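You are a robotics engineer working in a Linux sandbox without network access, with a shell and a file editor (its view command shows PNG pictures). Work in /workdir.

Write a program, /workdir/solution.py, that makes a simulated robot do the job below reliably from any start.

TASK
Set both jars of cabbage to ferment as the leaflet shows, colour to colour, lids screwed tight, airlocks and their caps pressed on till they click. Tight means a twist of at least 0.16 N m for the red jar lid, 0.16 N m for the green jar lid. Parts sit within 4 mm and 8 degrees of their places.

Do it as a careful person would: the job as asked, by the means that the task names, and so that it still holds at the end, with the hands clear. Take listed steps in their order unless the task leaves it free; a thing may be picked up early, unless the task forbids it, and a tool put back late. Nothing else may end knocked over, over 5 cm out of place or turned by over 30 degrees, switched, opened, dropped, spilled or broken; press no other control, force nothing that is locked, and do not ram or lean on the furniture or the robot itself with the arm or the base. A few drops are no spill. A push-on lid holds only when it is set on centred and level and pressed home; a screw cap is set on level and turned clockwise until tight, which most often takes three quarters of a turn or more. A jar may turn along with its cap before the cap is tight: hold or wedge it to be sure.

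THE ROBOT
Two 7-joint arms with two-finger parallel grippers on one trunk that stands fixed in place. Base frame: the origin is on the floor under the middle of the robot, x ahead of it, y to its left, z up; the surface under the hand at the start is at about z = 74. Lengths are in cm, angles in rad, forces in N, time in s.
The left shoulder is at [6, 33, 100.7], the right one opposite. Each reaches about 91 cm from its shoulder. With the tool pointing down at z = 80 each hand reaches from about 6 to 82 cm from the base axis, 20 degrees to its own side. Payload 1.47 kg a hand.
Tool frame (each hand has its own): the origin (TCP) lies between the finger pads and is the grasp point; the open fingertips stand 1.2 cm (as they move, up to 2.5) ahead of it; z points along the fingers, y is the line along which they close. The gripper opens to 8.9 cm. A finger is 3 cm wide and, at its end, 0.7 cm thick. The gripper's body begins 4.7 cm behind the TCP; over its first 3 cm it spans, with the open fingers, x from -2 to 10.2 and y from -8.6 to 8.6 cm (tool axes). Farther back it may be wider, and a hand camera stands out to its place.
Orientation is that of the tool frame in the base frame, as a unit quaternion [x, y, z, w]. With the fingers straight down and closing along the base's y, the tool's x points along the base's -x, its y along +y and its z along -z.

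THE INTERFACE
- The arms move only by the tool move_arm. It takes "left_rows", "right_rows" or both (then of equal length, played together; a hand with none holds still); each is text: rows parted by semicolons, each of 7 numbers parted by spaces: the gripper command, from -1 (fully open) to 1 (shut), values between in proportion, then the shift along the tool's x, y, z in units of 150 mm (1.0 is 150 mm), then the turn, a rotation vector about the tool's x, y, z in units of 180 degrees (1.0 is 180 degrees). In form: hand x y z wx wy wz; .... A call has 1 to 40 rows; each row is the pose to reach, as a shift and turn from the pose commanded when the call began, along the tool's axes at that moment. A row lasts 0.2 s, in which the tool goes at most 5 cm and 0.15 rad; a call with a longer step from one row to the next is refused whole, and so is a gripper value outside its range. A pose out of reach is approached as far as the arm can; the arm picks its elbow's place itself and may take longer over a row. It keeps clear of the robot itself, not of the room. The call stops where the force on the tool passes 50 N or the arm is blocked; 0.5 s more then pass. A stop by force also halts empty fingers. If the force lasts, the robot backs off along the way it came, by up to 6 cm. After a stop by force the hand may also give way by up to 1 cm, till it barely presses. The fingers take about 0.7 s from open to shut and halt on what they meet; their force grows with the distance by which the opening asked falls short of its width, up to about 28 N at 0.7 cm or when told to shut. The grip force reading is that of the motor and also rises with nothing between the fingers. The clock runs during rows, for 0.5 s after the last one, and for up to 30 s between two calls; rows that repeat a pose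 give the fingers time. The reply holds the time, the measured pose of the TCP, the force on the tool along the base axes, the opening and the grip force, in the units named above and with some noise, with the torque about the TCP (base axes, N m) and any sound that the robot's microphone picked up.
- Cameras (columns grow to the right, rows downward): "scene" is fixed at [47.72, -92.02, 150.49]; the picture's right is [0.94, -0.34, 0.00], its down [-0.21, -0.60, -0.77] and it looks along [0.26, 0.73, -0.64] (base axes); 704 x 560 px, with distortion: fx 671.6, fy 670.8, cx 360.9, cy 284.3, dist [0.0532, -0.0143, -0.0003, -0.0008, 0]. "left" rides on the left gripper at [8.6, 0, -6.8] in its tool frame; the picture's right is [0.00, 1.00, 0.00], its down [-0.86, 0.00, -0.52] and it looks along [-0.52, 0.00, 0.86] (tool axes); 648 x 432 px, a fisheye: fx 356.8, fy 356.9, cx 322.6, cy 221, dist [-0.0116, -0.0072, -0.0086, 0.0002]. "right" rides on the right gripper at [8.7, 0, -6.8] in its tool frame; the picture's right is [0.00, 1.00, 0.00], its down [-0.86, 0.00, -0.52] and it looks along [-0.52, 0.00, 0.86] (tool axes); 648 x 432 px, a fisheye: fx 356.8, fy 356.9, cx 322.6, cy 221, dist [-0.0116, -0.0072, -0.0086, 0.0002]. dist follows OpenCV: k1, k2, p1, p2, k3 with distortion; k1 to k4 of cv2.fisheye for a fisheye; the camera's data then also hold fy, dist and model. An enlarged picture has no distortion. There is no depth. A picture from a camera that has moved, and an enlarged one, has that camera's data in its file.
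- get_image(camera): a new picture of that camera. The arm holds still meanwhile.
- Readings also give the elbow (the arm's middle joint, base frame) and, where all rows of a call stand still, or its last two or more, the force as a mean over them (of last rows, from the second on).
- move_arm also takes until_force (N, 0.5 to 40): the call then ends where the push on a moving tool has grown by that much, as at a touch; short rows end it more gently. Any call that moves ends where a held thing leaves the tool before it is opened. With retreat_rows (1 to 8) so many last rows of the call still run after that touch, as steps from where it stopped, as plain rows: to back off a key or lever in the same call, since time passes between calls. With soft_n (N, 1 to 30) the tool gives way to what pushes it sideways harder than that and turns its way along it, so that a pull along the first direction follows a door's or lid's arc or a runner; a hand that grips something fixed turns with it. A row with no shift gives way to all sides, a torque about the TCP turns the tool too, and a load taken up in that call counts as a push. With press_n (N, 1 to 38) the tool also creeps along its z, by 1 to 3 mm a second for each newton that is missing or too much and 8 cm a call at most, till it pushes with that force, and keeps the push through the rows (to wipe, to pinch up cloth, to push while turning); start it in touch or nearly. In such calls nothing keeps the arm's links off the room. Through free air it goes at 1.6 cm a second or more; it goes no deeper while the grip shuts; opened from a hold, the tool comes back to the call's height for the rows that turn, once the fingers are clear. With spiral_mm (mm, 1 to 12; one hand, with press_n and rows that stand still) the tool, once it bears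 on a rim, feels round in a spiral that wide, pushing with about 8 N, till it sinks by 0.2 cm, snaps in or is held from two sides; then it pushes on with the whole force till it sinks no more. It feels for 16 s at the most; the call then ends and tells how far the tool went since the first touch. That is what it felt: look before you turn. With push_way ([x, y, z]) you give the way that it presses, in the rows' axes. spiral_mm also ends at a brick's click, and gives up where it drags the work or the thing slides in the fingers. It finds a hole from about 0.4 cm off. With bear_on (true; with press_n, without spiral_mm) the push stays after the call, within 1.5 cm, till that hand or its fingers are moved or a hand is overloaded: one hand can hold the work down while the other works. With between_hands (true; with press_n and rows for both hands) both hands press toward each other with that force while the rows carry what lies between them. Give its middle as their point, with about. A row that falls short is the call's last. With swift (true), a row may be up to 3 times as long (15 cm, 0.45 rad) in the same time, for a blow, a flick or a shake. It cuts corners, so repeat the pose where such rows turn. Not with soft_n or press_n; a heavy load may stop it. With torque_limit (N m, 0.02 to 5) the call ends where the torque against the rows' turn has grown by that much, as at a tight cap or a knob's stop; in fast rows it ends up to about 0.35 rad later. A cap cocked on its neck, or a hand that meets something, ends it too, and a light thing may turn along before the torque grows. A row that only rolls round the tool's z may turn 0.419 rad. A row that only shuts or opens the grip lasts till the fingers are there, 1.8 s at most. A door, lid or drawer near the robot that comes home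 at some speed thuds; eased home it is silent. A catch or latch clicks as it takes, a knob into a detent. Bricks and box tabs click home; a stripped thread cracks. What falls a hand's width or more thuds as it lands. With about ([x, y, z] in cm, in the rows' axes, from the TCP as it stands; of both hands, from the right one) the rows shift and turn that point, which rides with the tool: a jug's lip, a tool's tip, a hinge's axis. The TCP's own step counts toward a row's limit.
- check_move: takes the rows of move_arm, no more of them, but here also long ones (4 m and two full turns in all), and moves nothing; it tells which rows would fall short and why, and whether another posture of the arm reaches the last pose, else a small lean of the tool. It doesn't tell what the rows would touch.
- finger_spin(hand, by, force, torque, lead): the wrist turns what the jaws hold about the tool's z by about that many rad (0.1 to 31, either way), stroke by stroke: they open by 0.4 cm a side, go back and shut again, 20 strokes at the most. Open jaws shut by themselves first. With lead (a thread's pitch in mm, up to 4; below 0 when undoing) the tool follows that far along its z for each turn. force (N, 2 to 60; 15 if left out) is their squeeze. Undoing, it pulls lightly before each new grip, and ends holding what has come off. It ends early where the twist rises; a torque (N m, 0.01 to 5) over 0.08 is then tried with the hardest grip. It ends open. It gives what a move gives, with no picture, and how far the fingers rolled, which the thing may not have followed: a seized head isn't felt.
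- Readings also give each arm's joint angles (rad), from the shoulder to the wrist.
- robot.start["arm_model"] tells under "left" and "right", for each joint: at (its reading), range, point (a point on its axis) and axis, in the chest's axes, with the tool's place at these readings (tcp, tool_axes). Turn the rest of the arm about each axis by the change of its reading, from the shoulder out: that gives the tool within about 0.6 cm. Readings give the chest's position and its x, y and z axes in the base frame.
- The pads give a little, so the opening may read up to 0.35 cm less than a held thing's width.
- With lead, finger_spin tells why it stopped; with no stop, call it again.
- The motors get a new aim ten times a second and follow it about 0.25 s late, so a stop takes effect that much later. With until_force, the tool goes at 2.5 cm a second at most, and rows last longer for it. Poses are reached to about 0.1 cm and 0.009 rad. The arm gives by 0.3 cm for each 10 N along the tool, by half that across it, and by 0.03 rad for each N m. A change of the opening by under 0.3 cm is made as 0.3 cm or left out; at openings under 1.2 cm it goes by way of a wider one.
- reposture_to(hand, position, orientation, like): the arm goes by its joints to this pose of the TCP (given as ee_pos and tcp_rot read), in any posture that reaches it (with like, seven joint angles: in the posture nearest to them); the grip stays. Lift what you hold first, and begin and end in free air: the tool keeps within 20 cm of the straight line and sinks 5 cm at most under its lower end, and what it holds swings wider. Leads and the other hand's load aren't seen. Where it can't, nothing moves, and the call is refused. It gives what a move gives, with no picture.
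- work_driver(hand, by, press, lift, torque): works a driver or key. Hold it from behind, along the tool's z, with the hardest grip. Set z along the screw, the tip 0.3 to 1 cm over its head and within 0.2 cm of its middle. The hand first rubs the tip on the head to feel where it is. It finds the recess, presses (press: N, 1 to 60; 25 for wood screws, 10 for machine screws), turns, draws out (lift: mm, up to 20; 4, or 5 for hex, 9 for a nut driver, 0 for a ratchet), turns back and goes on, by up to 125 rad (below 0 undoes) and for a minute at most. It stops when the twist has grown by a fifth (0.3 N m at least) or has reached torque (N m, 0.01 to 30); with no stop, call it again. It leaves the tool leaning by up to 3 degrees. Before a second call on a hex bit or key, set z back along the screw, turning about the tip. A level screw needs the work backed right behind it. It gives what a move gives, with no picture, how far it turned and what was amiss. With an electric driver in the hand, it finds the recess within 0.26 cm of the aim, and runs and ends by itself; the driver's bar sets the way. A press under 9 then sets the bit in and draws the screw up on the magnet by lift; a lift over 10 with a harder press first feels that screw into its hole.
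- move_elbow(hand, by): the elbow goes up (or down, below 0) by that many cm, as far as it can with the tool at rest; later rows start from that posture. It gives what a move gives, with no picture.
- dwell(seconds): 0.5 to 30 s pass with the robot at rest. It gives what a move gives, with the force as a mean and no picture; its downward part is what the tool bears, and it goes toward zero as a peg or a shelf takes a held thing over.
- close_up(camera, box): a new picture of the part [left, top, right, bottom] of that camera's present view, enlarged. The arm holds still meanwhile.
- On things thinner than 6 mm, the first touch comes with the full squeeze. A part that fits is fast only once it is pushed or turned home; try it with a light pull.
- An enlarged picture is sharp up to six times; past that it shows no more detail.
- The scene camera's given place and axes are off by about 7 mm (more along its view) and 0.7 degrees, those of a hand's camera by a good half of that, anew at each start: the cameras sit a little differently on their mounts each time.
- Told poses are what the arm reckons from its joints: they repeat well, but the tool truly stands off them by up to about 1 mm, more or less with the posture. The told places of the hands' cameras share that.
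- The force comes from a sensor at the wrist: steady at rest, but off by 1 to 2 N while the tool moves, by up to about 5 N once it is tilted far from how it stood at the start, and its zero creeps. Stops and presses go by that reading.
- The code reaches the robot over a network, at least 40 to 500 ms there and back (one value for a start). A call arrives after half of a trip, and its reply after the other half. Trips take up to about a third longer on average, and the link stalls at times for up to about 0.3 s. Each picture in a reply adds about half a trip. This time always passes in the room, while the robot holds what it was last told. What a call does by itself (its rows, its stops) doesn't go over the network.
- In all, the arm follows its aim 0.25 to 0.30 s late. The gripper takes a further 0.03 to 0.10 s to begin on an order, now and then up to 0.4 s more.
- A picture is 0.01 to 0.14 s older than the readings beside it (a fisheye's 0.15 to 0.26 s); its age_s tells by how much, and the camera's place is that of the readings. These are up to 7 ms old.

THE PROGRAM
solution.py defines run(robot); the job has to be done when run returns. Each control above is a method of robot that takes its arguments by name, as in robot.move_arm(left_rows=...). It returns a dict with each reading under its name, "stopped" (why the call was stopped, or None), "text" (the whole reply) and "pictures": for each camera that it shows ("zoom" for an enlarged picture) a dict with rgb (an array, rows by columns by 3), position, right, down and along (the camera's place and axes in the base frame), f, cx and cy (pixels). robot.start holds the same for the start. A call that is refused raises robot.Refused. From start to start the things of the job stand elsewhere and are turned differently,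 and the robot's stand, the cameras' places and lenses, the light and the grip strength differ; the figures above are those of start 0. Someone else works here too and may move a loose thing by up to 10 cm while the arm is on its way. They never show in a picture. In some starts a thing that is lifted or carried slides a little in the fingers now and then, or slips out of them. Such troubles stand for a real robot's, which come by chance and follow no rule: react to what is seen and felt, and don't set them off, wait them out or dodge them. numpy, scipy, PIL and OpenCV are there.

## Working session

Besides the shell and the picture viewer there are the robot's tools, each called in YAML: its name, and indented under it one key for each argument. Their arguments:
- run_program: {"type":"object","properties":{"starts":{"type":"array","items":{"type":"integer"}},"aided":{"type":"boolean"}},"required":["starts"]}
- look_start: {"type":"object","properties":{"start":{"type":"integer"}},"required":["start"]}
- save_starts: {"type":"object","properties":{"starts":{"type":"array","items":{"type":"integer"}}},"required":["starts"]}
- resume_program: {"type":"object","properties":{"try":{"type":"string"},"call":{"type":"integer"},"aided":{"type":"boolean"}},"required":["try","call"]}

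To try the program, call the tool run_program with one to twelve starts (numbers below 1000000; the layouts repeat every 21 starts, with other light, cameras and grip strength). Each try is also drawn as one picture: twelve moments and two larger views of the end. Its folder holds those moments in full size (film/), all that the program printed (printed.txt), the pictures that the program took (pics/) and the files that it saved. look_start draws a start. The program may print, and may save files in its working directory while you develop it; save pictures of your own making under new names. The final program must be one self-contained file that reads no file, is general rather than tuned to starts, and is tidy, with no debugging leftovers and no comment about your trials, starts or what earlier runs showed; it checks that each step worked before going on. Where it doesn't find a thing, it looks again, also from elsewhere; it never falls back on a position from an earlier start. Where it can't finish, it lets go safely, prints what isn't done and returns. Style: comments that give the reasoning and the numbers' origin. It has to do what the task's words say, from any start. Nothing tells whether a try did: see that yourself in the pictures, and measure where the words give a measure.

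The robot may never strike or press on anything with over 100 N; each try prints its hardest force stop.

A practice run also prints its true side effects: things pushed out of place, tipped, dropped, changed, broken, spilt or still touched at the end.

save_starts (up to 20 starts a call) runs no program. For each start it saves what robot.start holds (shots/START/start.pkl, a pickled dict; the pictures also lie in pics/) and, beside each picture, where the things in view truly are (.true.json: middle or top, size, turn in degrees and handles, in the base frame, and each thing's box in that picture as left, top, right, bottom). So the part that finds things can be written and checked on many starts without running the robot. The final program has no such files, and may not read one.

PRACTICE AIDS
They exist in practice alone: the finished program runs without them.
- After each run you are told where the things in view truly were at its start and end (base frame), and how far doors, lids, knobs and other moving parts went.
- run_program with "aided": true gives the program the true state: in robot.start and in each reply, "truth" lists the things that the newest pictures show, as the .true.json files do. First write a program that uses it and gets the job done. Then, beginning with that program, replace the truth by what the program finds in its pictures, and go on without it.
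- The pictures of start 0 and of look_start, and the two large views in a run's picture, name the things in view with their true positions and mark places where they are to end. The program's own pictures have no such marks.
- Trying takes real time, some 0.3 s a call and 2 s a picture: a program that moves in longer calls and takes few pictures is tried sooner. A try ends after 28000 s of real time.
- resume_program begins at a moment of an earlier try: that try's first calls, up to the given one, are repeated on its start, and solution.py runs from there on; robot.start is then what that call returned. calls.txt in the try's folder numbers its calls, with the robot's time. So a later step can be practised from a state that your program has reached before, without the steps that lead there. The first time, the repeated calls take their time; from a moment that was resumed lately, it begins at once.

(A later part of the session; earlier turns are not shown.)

View /tmp/a.png

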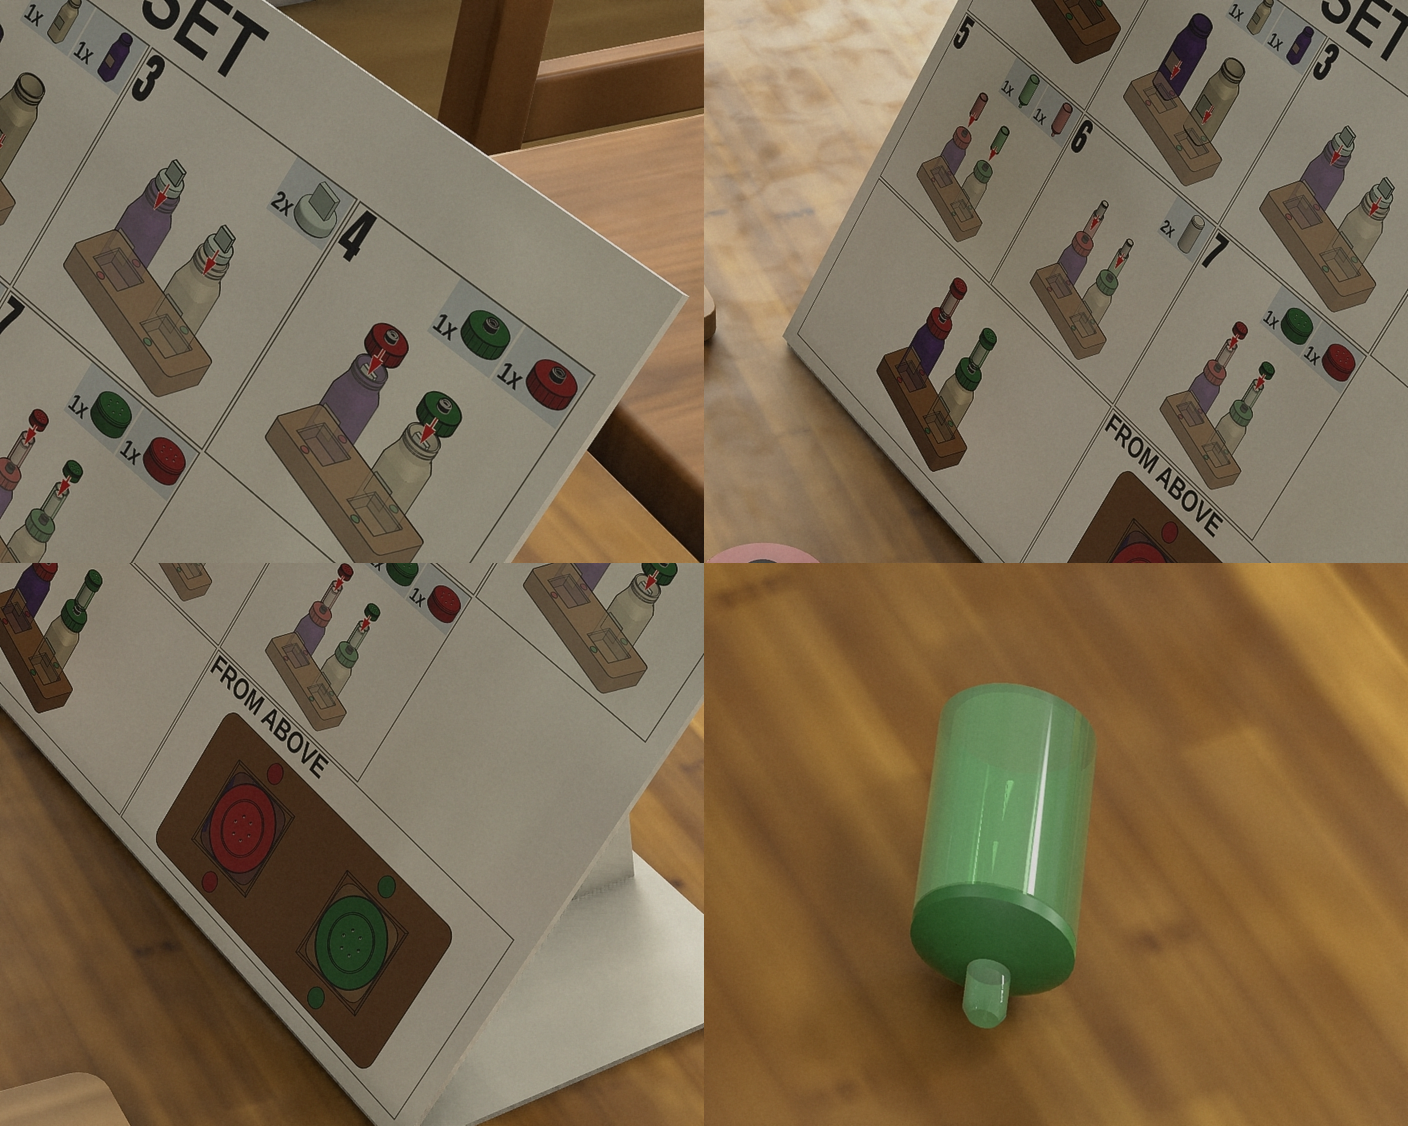

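View /tmp/s0.png

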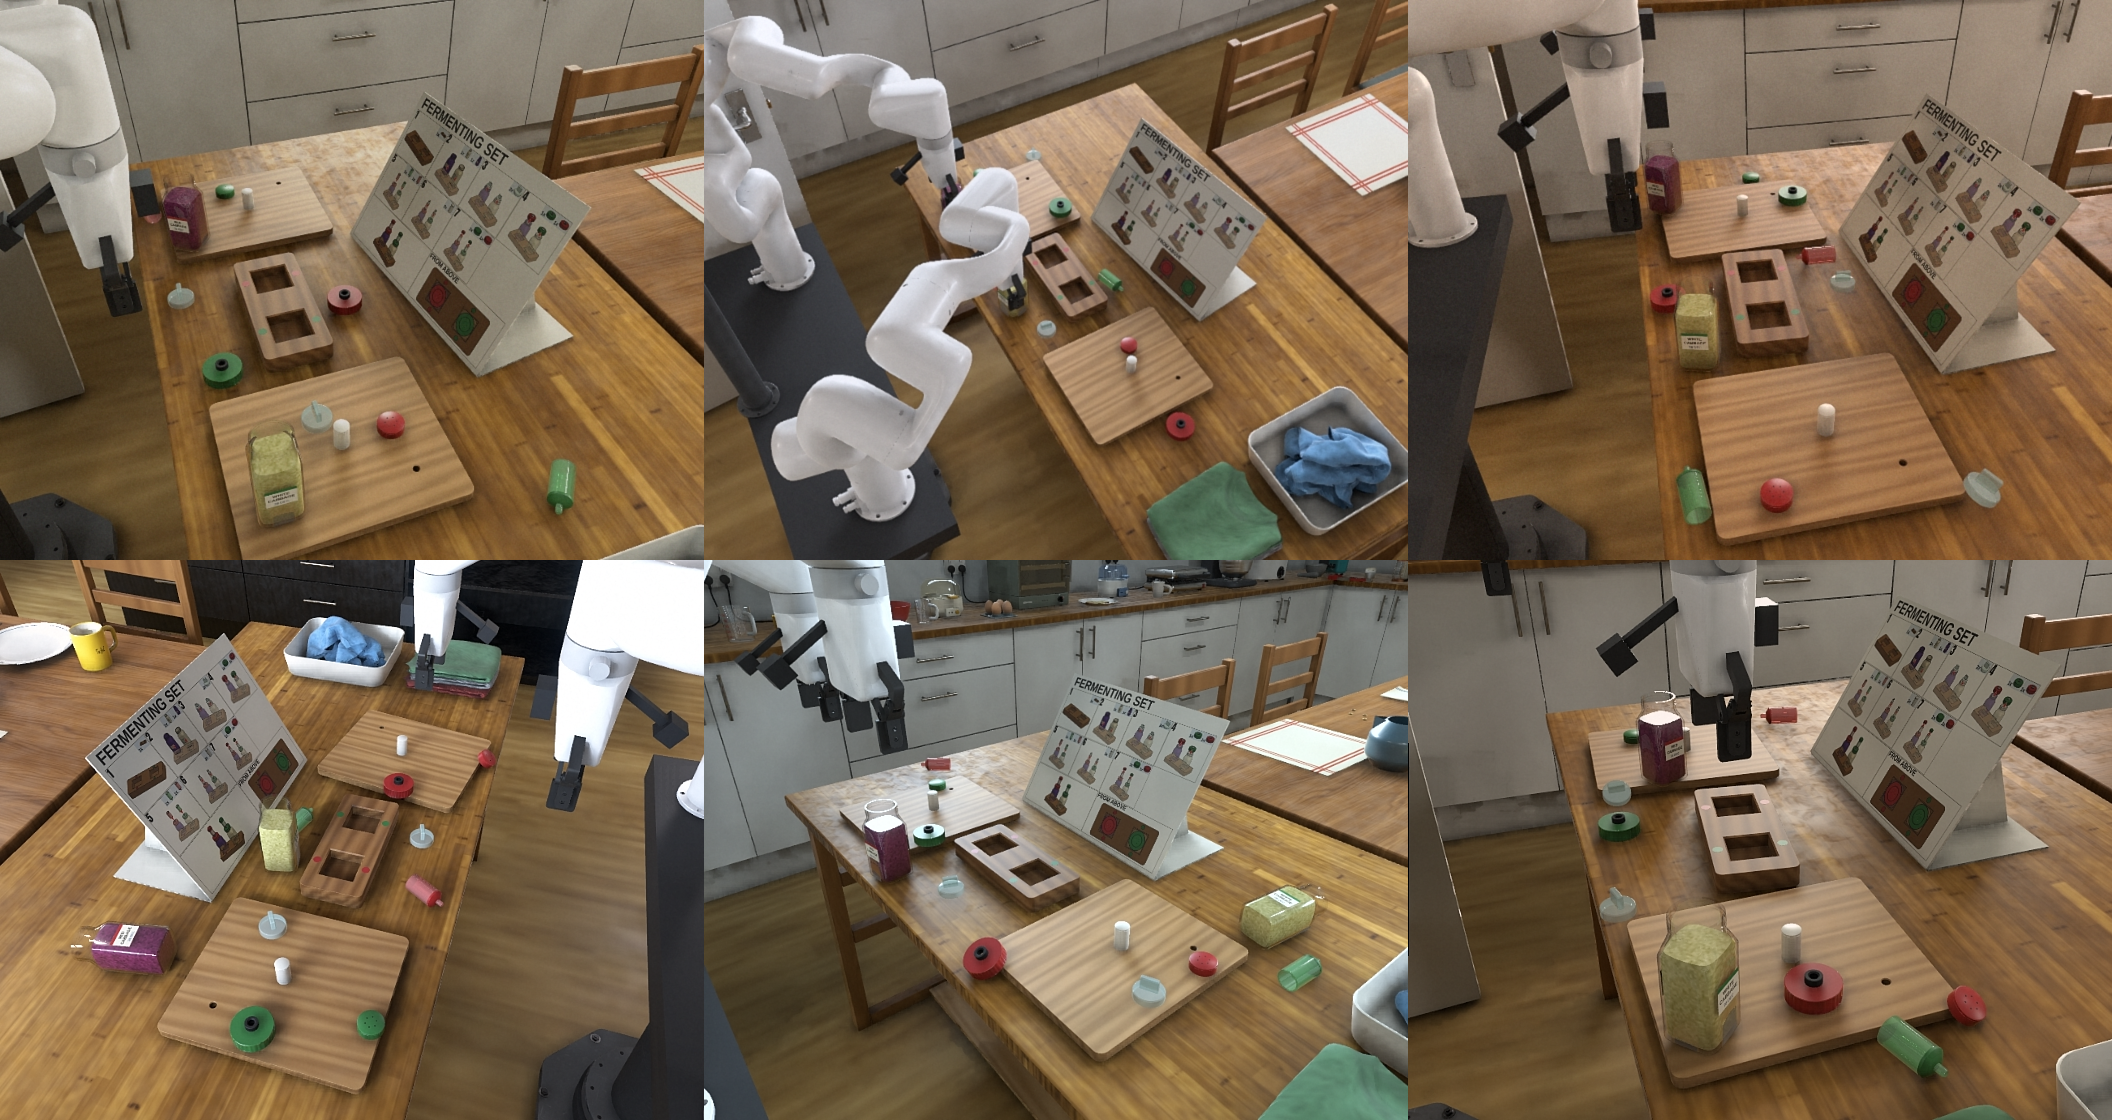

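View /tmp/s6.png

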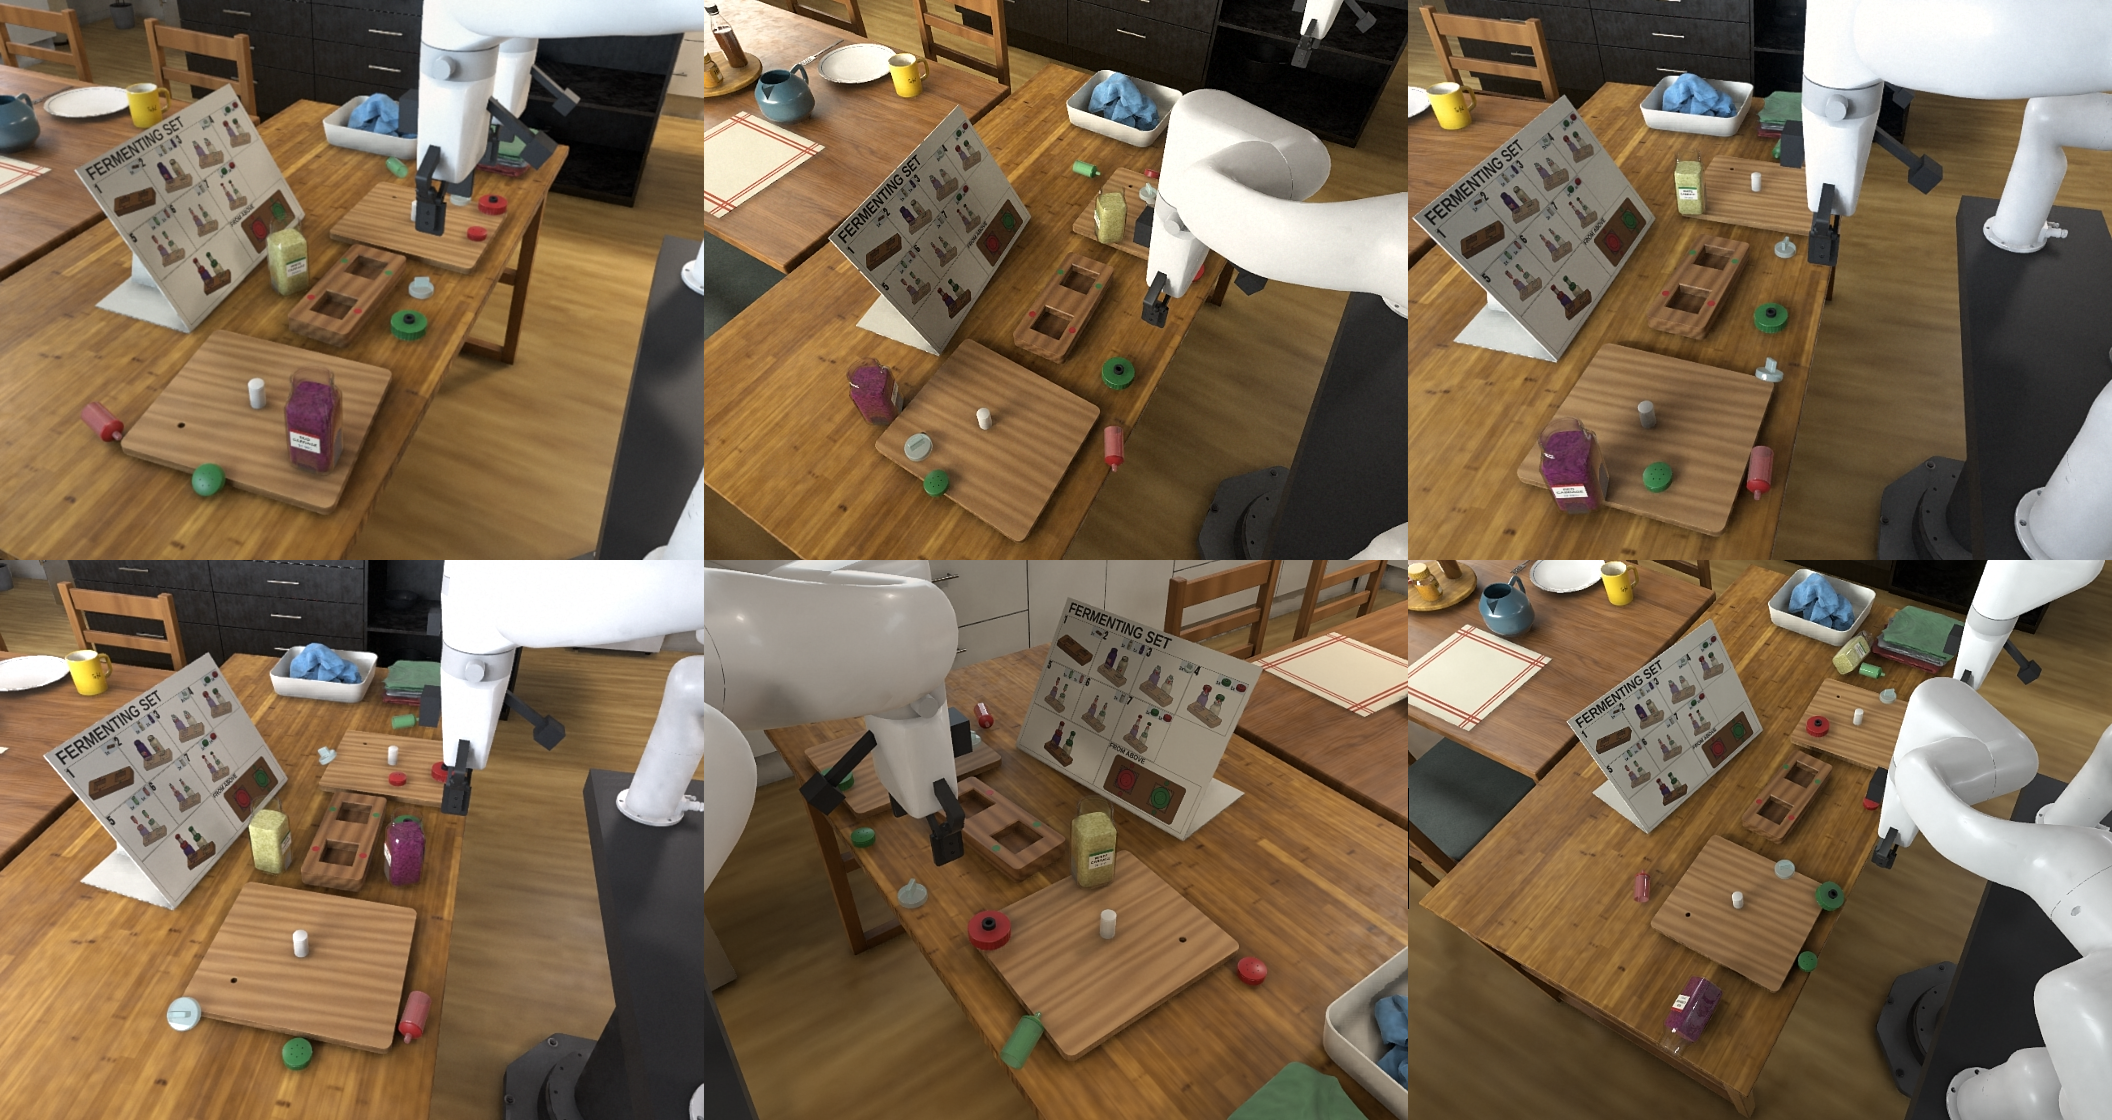

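View /tmp/s12.png

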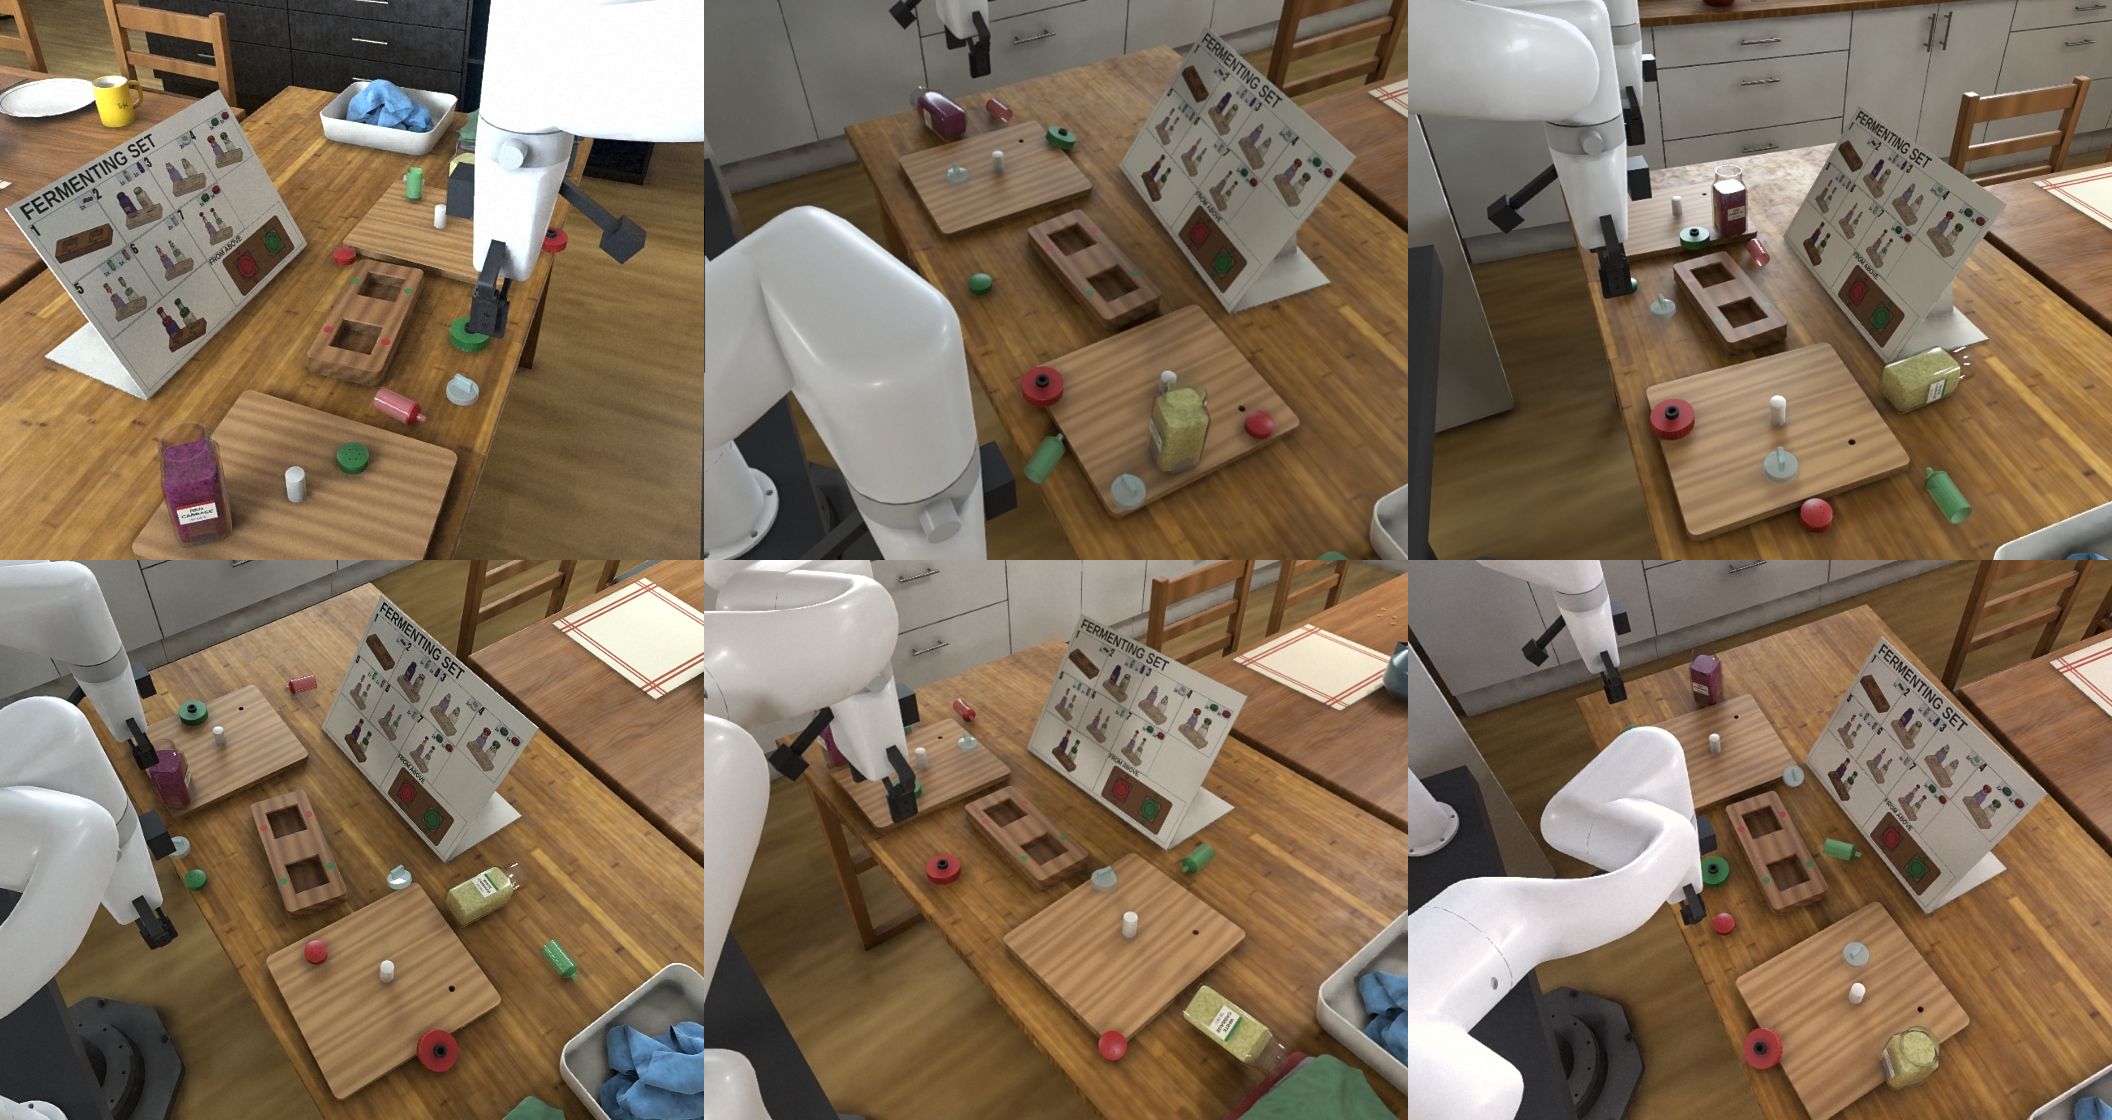

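```bash
cd /workdir; cat > /tmp/m.py <<'E'
import json,glob,pickle
import numpy as np
A={}
for s in range(20):
    T={}
    for c in ['scene','left','right']:
        for t in json.load(open(f'shots/{s}/pics/000_{c}.true.json'))['things']:
            T[(t['name'],tuple(t['centre']))]=t
    for k in sorted(T):
        t=T[k]; A.setdefault(t['name'],[]).append((s,t))
for n in sorted(A):
    print(n, set(tuple(t['size']) for s,t in A[n]))
    print('   ','; '.join(f"{s}:{t['centre'][0]:.0f},{t['centre'][1]:.0f},{t['centre'][2]}"+(f" y{t['yaw']:.0f}" if ('stand' in n or 'leaf' in n or t['tilt'] or 'board' in n) else '')+(f" T{t['tilt']}" if t['tilt'] else '') for s,t in A[n]))
E
python3 /tmp/m.py; pip list 2>/dev/null; which gcc g++ cc clang; free -g; lscpu | grep -E "Model name|Flags" | cut -c1-1500
```

```text
airlock float {(2.2, 2.2, 3.9)}
    0:64,-38,77.5; 0:65,23,77.5; 1:64,-34,77.5; 1:64,26,77.5; 2:64,25,77.5; 2:64,-34,77.5; 3:67,-30,77.5; 3:70,30,77.5; 4:64,-43,77.5; 4:64,16,77.5; 5:61,-41,77.5; 5:64,20,77.5; 6:63,-28,77.5; 6:63,30,77.5; 7:63,-27,77.5; 7:64,36,77.5; 8:63,-36,77.5; 8:64,29,77.5; 9:60,-36,77.5; 9:64,20,77.5; 10:62,36,77.5; 10:64,-24,77.5; 11:61,-40,77.5; 11:62,20,77.5; 12:61,28,77.5; 12:63,-34,77.5; 13:64,-44,77.5; 13:64,16,77.5; 14:62,-22,77.5; 14:64,39,77.5; 15:62,-41,77.5; 15:63,20,77.5; 16:62,30,77.5; 16:65,-29,77.5; 17:64,-34,77.5; 17:65,26,77.5; 18:64,29,77.5; 18:65,-34,77.5; 19:62,34,77.5; 19:64,-24,77.5
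fermenting set leaflet {(42.0, 19.3, 26.5)}
    3:97,-2,87.3 y-91
fermenting set left board {(25.5, 30.0, 1.6)}
    0:64,23,74.8 y-90; 1:64,26,74.8 y-90; 2:63,25,74.8 y-88; 4:64,16,74.8 y-90; 5:63,20,74.8 y-94; 6:62,30,74.8 y-83; 8:63,30,74.8 y-94; 9:64,20,74.8 y-90; 10:61,36,74.8 y-88; 11:61,20,74.8 y-90; 12:60,28,74.8 y-89; 13:64,16,74.8 y-90; 14:63,39,74.8 y-91; 15:62,20,74.8 y-92; 16:61,30,74.8 y-92; 17:64,26,74.8 y-91; 18:63,29,74.8 y-91; 19:61,34,74.8 y-95
fermenting set right board {(25.5, 30.0, 1.6)}
    0:64,-38,74.8 y-90; 1:64,-34,74.8 y-90; 2:64,-34,74.8 y-90; 3:66,-30,74.8 y-99; 5:60,-41,74.8 y-90; 6:62,-28,74.8 y-90; 8:62,-36,74.8 y-92; 9:60,-36,74.8 y-91; 10:64,-24,74.8 y-90; 11:60,-40,74.8 y-87; 12:62,-34,74.8 y-93; 14:61,-22,74.8 y-90; 15:61,-41,74.8 y-94; 17:63,-35,74.8 y-86; 18:64,-34,74.8 y-91; 19:64,-24,74.8 y-90
folded green t-shirt {(18.9, 22.9, 2.1)}
    7:59,-62,79.2
folded grey t-shirt {(18.9, 22.9, 2.1)}
    7:60,-62,77.1
folded red t-shirt {(18.9, 22.9, 2.1)}
    7:60,-62,75.0
glass weight {(4.4, 4.4, 3.1)}
    0:48,0,75.5; 0:62,-34,77.1; 1:53,-14,75.5; 1:78,40,75.5; 2:77,-1,75.5; 2:81,-46,76.3 y-46 T26; 3:57,-6,75.5; 3:75,22,77.1; 4:53,-13,75.5; 4:60,-53,77.1; 5:45,-24,75.5; 5:50,6,76.3 y0 T29; 6:53,-6,75.5; 6:57,-39,77.1; 7:66,-33,77.1; 7:71,45,77.1; 8:48,16,76.5 y-51 T37; 8:52,-17,75.5; 9:76,-35,76.4 y-15 T34; 9:77,35,76.4 y-171 T37; 10:46,0,75.5; 10:73,32,77.1; 11:57,-52,77.1; 11:57,8,77.1; 12:48,4,75.5; 12:73,-49,76.4 y161 T33; 13:52,-54,77.1; 13:56,17,77.1; 14:54,9,75.5; 14:60,-30,77.1; 15:45,2,75.5; 15:75,-27,76.3 y-175 T26; 16:69,-19,77.1; 16:73,30,77.1; 17:67,-28,77.1; 17:77,11,76.4 y-97 T33; 18:45,-25,75.5; 18:51,-5,75.5; 19:47,-22,76.5 y109 T41; 19:52,28,77.1
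green airlock {(3.2, 3.2, 7.1)}
    0:89,-54,75.6 y-128 T90; 1:74,-10,75.6 y-75 T90; 2:46,-39,75.6 y95 T90; 3:80,-3,75.6 y-105 T90; 4:80,-62,75.6 y-3 T90; 5:67,-58,75.6 y-161 T90; 6:77,-49,75.6 y-39 T90; 7:84,-34,75.6 y-88 T90; 8:61,-55,75.6 y175 T90; 9:61,-57,75.6 y-150 T90; 10:46,-31,75.8 y-149 T94; 11:65,-60,75.6 y93 T90; 12:71,-41,78.1; 13:45,-45,75.6 y126 T91; 14:77,-40,75.6 y89 T90; 15:87,-55,75.6 y-4 T90; 16:85,-25,75.6 y95 T90; 17:77,-9,75.6 y-44 T90; 18:66,-49,75.6 y-83 T90; 19:76,-1,75.6 y17 T90
green airlock cap {(3.8, 3.8, 1.4)}
    0:62,29,76.3; 1:62,41,74.7; 2:69,42,74.7; 3:55,34,76.3; 4:70,25,76.3; 5:56,27,76.3; 6:62,44,75.7 y-161 T39; 7:65,48,76.3; 8:59,38,76.3; 9:60,36,74.7; 10:45,18,74.7; 11:44,24,74.7; 12:57,21,76.3; 13:50,-10,74.7; 14:49,18,74.7; 15:44,-7,74.7; 16:65,44,75.5 y74 T29; 17:50,39,75.7 y160 T36; 18:70,25,76.3; 19:75,33,76.3
green jar lid {(6.0, 6.0, 2.6)}
    0:52,-19,75.3; 1:75,18,76.9; 2:75,29,76.9; 3:70,40,76.9; 4:57,4,76.9; 5:48,-4,75.3; 6:51,4,75.3; 7:50,14,75.3; 8:51,3,75.3; 9:54,-14,75.3; 10:47,34,76.9; 11:46,10,76.4 y-148 T25; 12:50,-8,75.3; 13:80,19,76.3 y144 T23; 14:65,27,76.9; 15:62,30,76.9; 16:55,24,76.9; 17:52,-2,75.3; 18:48,8,75.3; 19:47,47,76.3 y112 T22
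jar stand {(25.0, 11.0, 3.2)}
    0:64,-9,75.6 y-90; 1:64,-3,75.6 y-89; 2:62,-4,75.6 y-93; 3:68,1,75.6 y-90; 4:65,-14,75.6 y-90; 5:64,-13,75.6 y-98; 6:64,1,75.6 y-90; 7:66,6,75.6 y-86; 8:66,-2,75.6 y-95; 9:64,-8,75.6 y-90; 10:64,7,75.6 y-81; 11:66,-10,75.6 y-94; 12:65,-5,75.6 y-86; 13:68,-16,75.6 y-86; 14:65,7,75.6 y-83; 15:62,-12,75.6 y-103; 16:66,-0,75.6 y-92; 17:65,-3,75.6 y-93; 18:66,-4,75.6 y-110; 19:64,5,75.6 y-87
red airlock {(3.2, 3.2, 7.1)}
    0:46,29,75.6 y105 T90; 1:48,5,75.6 y129 T90; 2:74,7,75.6 y177 T90; 3:53,8,75.6 y149 T90; 4:77,38,75.6 y144 T90; 5:85,30,75.6 y76 T90; 6:80,43,75.6 y74 T90; 7:43,28,75.6 y143 T90; 8:46,34,75.6 y-173 T90; 9:46,28,75.6 y83 T90; 10:81,39,75.6 y-108 T90; 11:83,26,75.6 y-58 T90; 12:54,10,75.6 y-101 T90; 13:73,36,75.6 y101 T90; 14:75,20,75.6 y88 T90; 15:86,26,75.6 y166 T90; 16:80,42,75.6 y-97 T90; 17:46,29,75.6 y-79 T90; 18:72,36,78.1; 19:84,43,75.6 y79 T91
red airlock cap {(3.8, 3.8, 1.4)}
    0:72,-38,76.3; 1:67,-28,76.3; 2:56,-42,76.3; 3:50,-33,75.7 y69 T37; 4:70,-53,76.3; 5:75,-54,75.6 y115 T31; 6:50,-27,76.3; 7:69,-41,75.6 y-13 T32; 8:45,-18,74.7; 9:58,-29,76.3; 10:77,-40,74.7; 11:48,-18,74.7; 12:76,-20,74.7; 13:73,-54,76.3; 14:61,-37,74.7; 15:55,-32,76.3; 16:50,-42,75.7 y-9 T37; 17:50,-12,74.7; 18:71,-32,76.3; 19:45,-15,74.7
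red cabbage jar {(6.0, 6.0, 13.7)}
    0:52,15,82.4; 1:49,28,82.4; 2:49,31,82.4; 3:94,33,77.0 y-80 T90; 4:47,-1,80.8; 5:58,9,82.4; 6:51,35,82.4; 7:82,42,80.8; 8:68,42,82.4; 9:52,-1,80.8; 10:71,59,77.0 y-176 T90; 11:58,45,77.5 y1 T90; 12:69,35,82.4; 13:61,38,77.0 y101 T90; 14:73,29,82.4; 15:50,12,82.4; 16:50,43,82.4; 17:70,42,80.8; 18:68,46,80.8; 19:60,47,82.4
red jar lid {(6.0, 6.0, 2.6)}
    0:74,-10,75.3; 1:66,-50,75.3; 2:47,0,75.3; 3:65,-18,76.9; 4:47,-33,76.4 y54 T24; 5:61,-47,76.9; 6:50,-39,76.9; 7:48,-16,76.4 y169 T24; 8:48,-39,76.9; 9:48,-34,76.9; 10:51,-14,76.9; 11:69,-33,76.9; 12:44,-38,75.3; 13:49,-35,76.9; 14:49,-18,76.9; 15:62,-55,76.4 y51 T25; 16:50,2,75.3; 17:46,-35,76.4 y-109 T24; 18:54,-30,76.9; 19:61,-40,75.3
white cabbage jar {(6.0, 6.0, 13.7)}
    0:54,-45,82.4; 1:50,-4,80.8; 2:50,-14,80.8; 3:80,7,80.8; 4:88,-54,77.0 y-96 T90; 5:49,-48,82.4; 6:75,2,80.8; 7:68,-16,82.4; 8:75,-25,82.4; 9:76,1,80.8; 10:70,-13,82.4; 11:72,-63,77.5 y-6 T90; 12:60,-41,82.4; 13:60,-52,82.4; 14:86,-24,77.0 y3 T90; 15:85,-39,77.0 y-95 T90; 16:63,-52,78.1 y7 T85; 17:64,-47,82.4; 18:90,-43,77.5 y-92 T90; 19:58,-28,82.4
               total        used        free      shared  buff/cache   available
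Mem:               3           0           3           0           0           3
Swap:              0           0           0which: no gcc in (/usr/local/sbin:/usr/local/bin:/usr/sbin:/usr/bin:/sbin:/bin)
which: no g++ in (/usr/local/sbin:/usr/local/bin:/usr/sbin:/usr/bin:/sbin:/bin)
which: no cc in (/usr/local/sbin:/usr/local/bin:/usr/sbin:/usr/bin:/sbin:/bin)
which: no clang in (/usr/local/sbin:/usr/local/bin:/usr/sbin:/usr/bin:/sbin:/bin)
bash: lscpu: command not found
```

```bash
mkdir -p /workdir/dev; cd /workdir
cat > solution.py <<'E'
import numpy as np, pickle, time
from scipy.spatial.transform import Rotation as Rot
def run(robot):
    S={'r':robot.start}; log=[]
    def pose(h):
        r=S['r'];return np.array(r[h+'_ee_pos']),Rot.from_quat(r[h+'_tcp_rot']).as_matrix()
    def rows(h,p,R,g,n):
        p0,R0=pose(h); d=R0.T@(np.array(p)-p0); w=Rot.from_matrix(R0.T@R).as_rotvec()
        return '; '.join(' '.join(f'{v:.5f}' for v in [g,*(d*k/n/15),*(w*k/n/np.pi)]) for k in range(1,n+1))
    def go(g=-1,**T):
        n=1
        for h,(p,R) in T.items():
            p0,R0=pose(h); n=max(n,int(np.linalg.norm(p0-p)/4)+1,int(Rot.from_matrix(R0.T@R).magnitude()/.14)+1)
        t=time.time();c=S['r']['clock']
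        r=robot.move_arm(**{h+'_rows':rows(h,p,R,g,n) for h,(p,R) in T.items()});S['r']=r
        print('move',n,'real',round(time.time()-t,2),'sim',round(r['clock']-c,2),r['stopped'],list(r['pictures']))
        for h,(p,R) in T.items():
            p0,R0=pose(h);print('  ',h,(p0-p).round(2),Rot.from_matrix(R0.T@R).as_rotvec().round(4),r[h+'_joint angles'],r[h+'_contact_force'])
        log.append(r)
        return r
    def pic(c):
        t=time.time();r=robot.get_image(camera=c);print('pic',round(time.time()-t,2),list(r));log.append(r);return r
    D=np.diag([-1.,1,-1])
    def R(yaw,pitch=0,roll=0): return Rot.from_euler('ZYX',[yaw,-pitch,roll],degrees=True).as_matrix()@D
    for (x,y,z,yaw,pitch) in [(42,42,112,0,0),(42,16,112,0,0),(62,42,112,0,-10),(60,18,110,-20,-10),(55,45,108,-70,0),(55,15,108,60,0)]:
        r=go(left=([x,y,z],R(yaw,pitch)),right=([x,-y-8,z],R(-yaw,pitch)))
        a=pic('left');pic('right')
    print(r['text']);print(a['text'])
    r=go(left=([25,45,112],R(0)),right=([25,-45,112],R(0)))
    pic('scene')
    t=time.time();r=robot.check_move(left_rows='-1 -1 0 0 0 0 0; -1 -4 0 0 0 0 0; -1 -5 0 0 0 0 0');print(time.time()-t,{k:v for k,v in r.items() if k!='truth'})
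    r=robot.close_up(camera='left',box=[200,200,400,400]);print({k:v for k,v in r['pictures']['zoom'].items() if k!='rgb'},r['pictures']['zoom']['rgb'].shape,list(r))
    pickle.dump(log,open('log.pkl','wb'))
E
```

```text
(no output)
```

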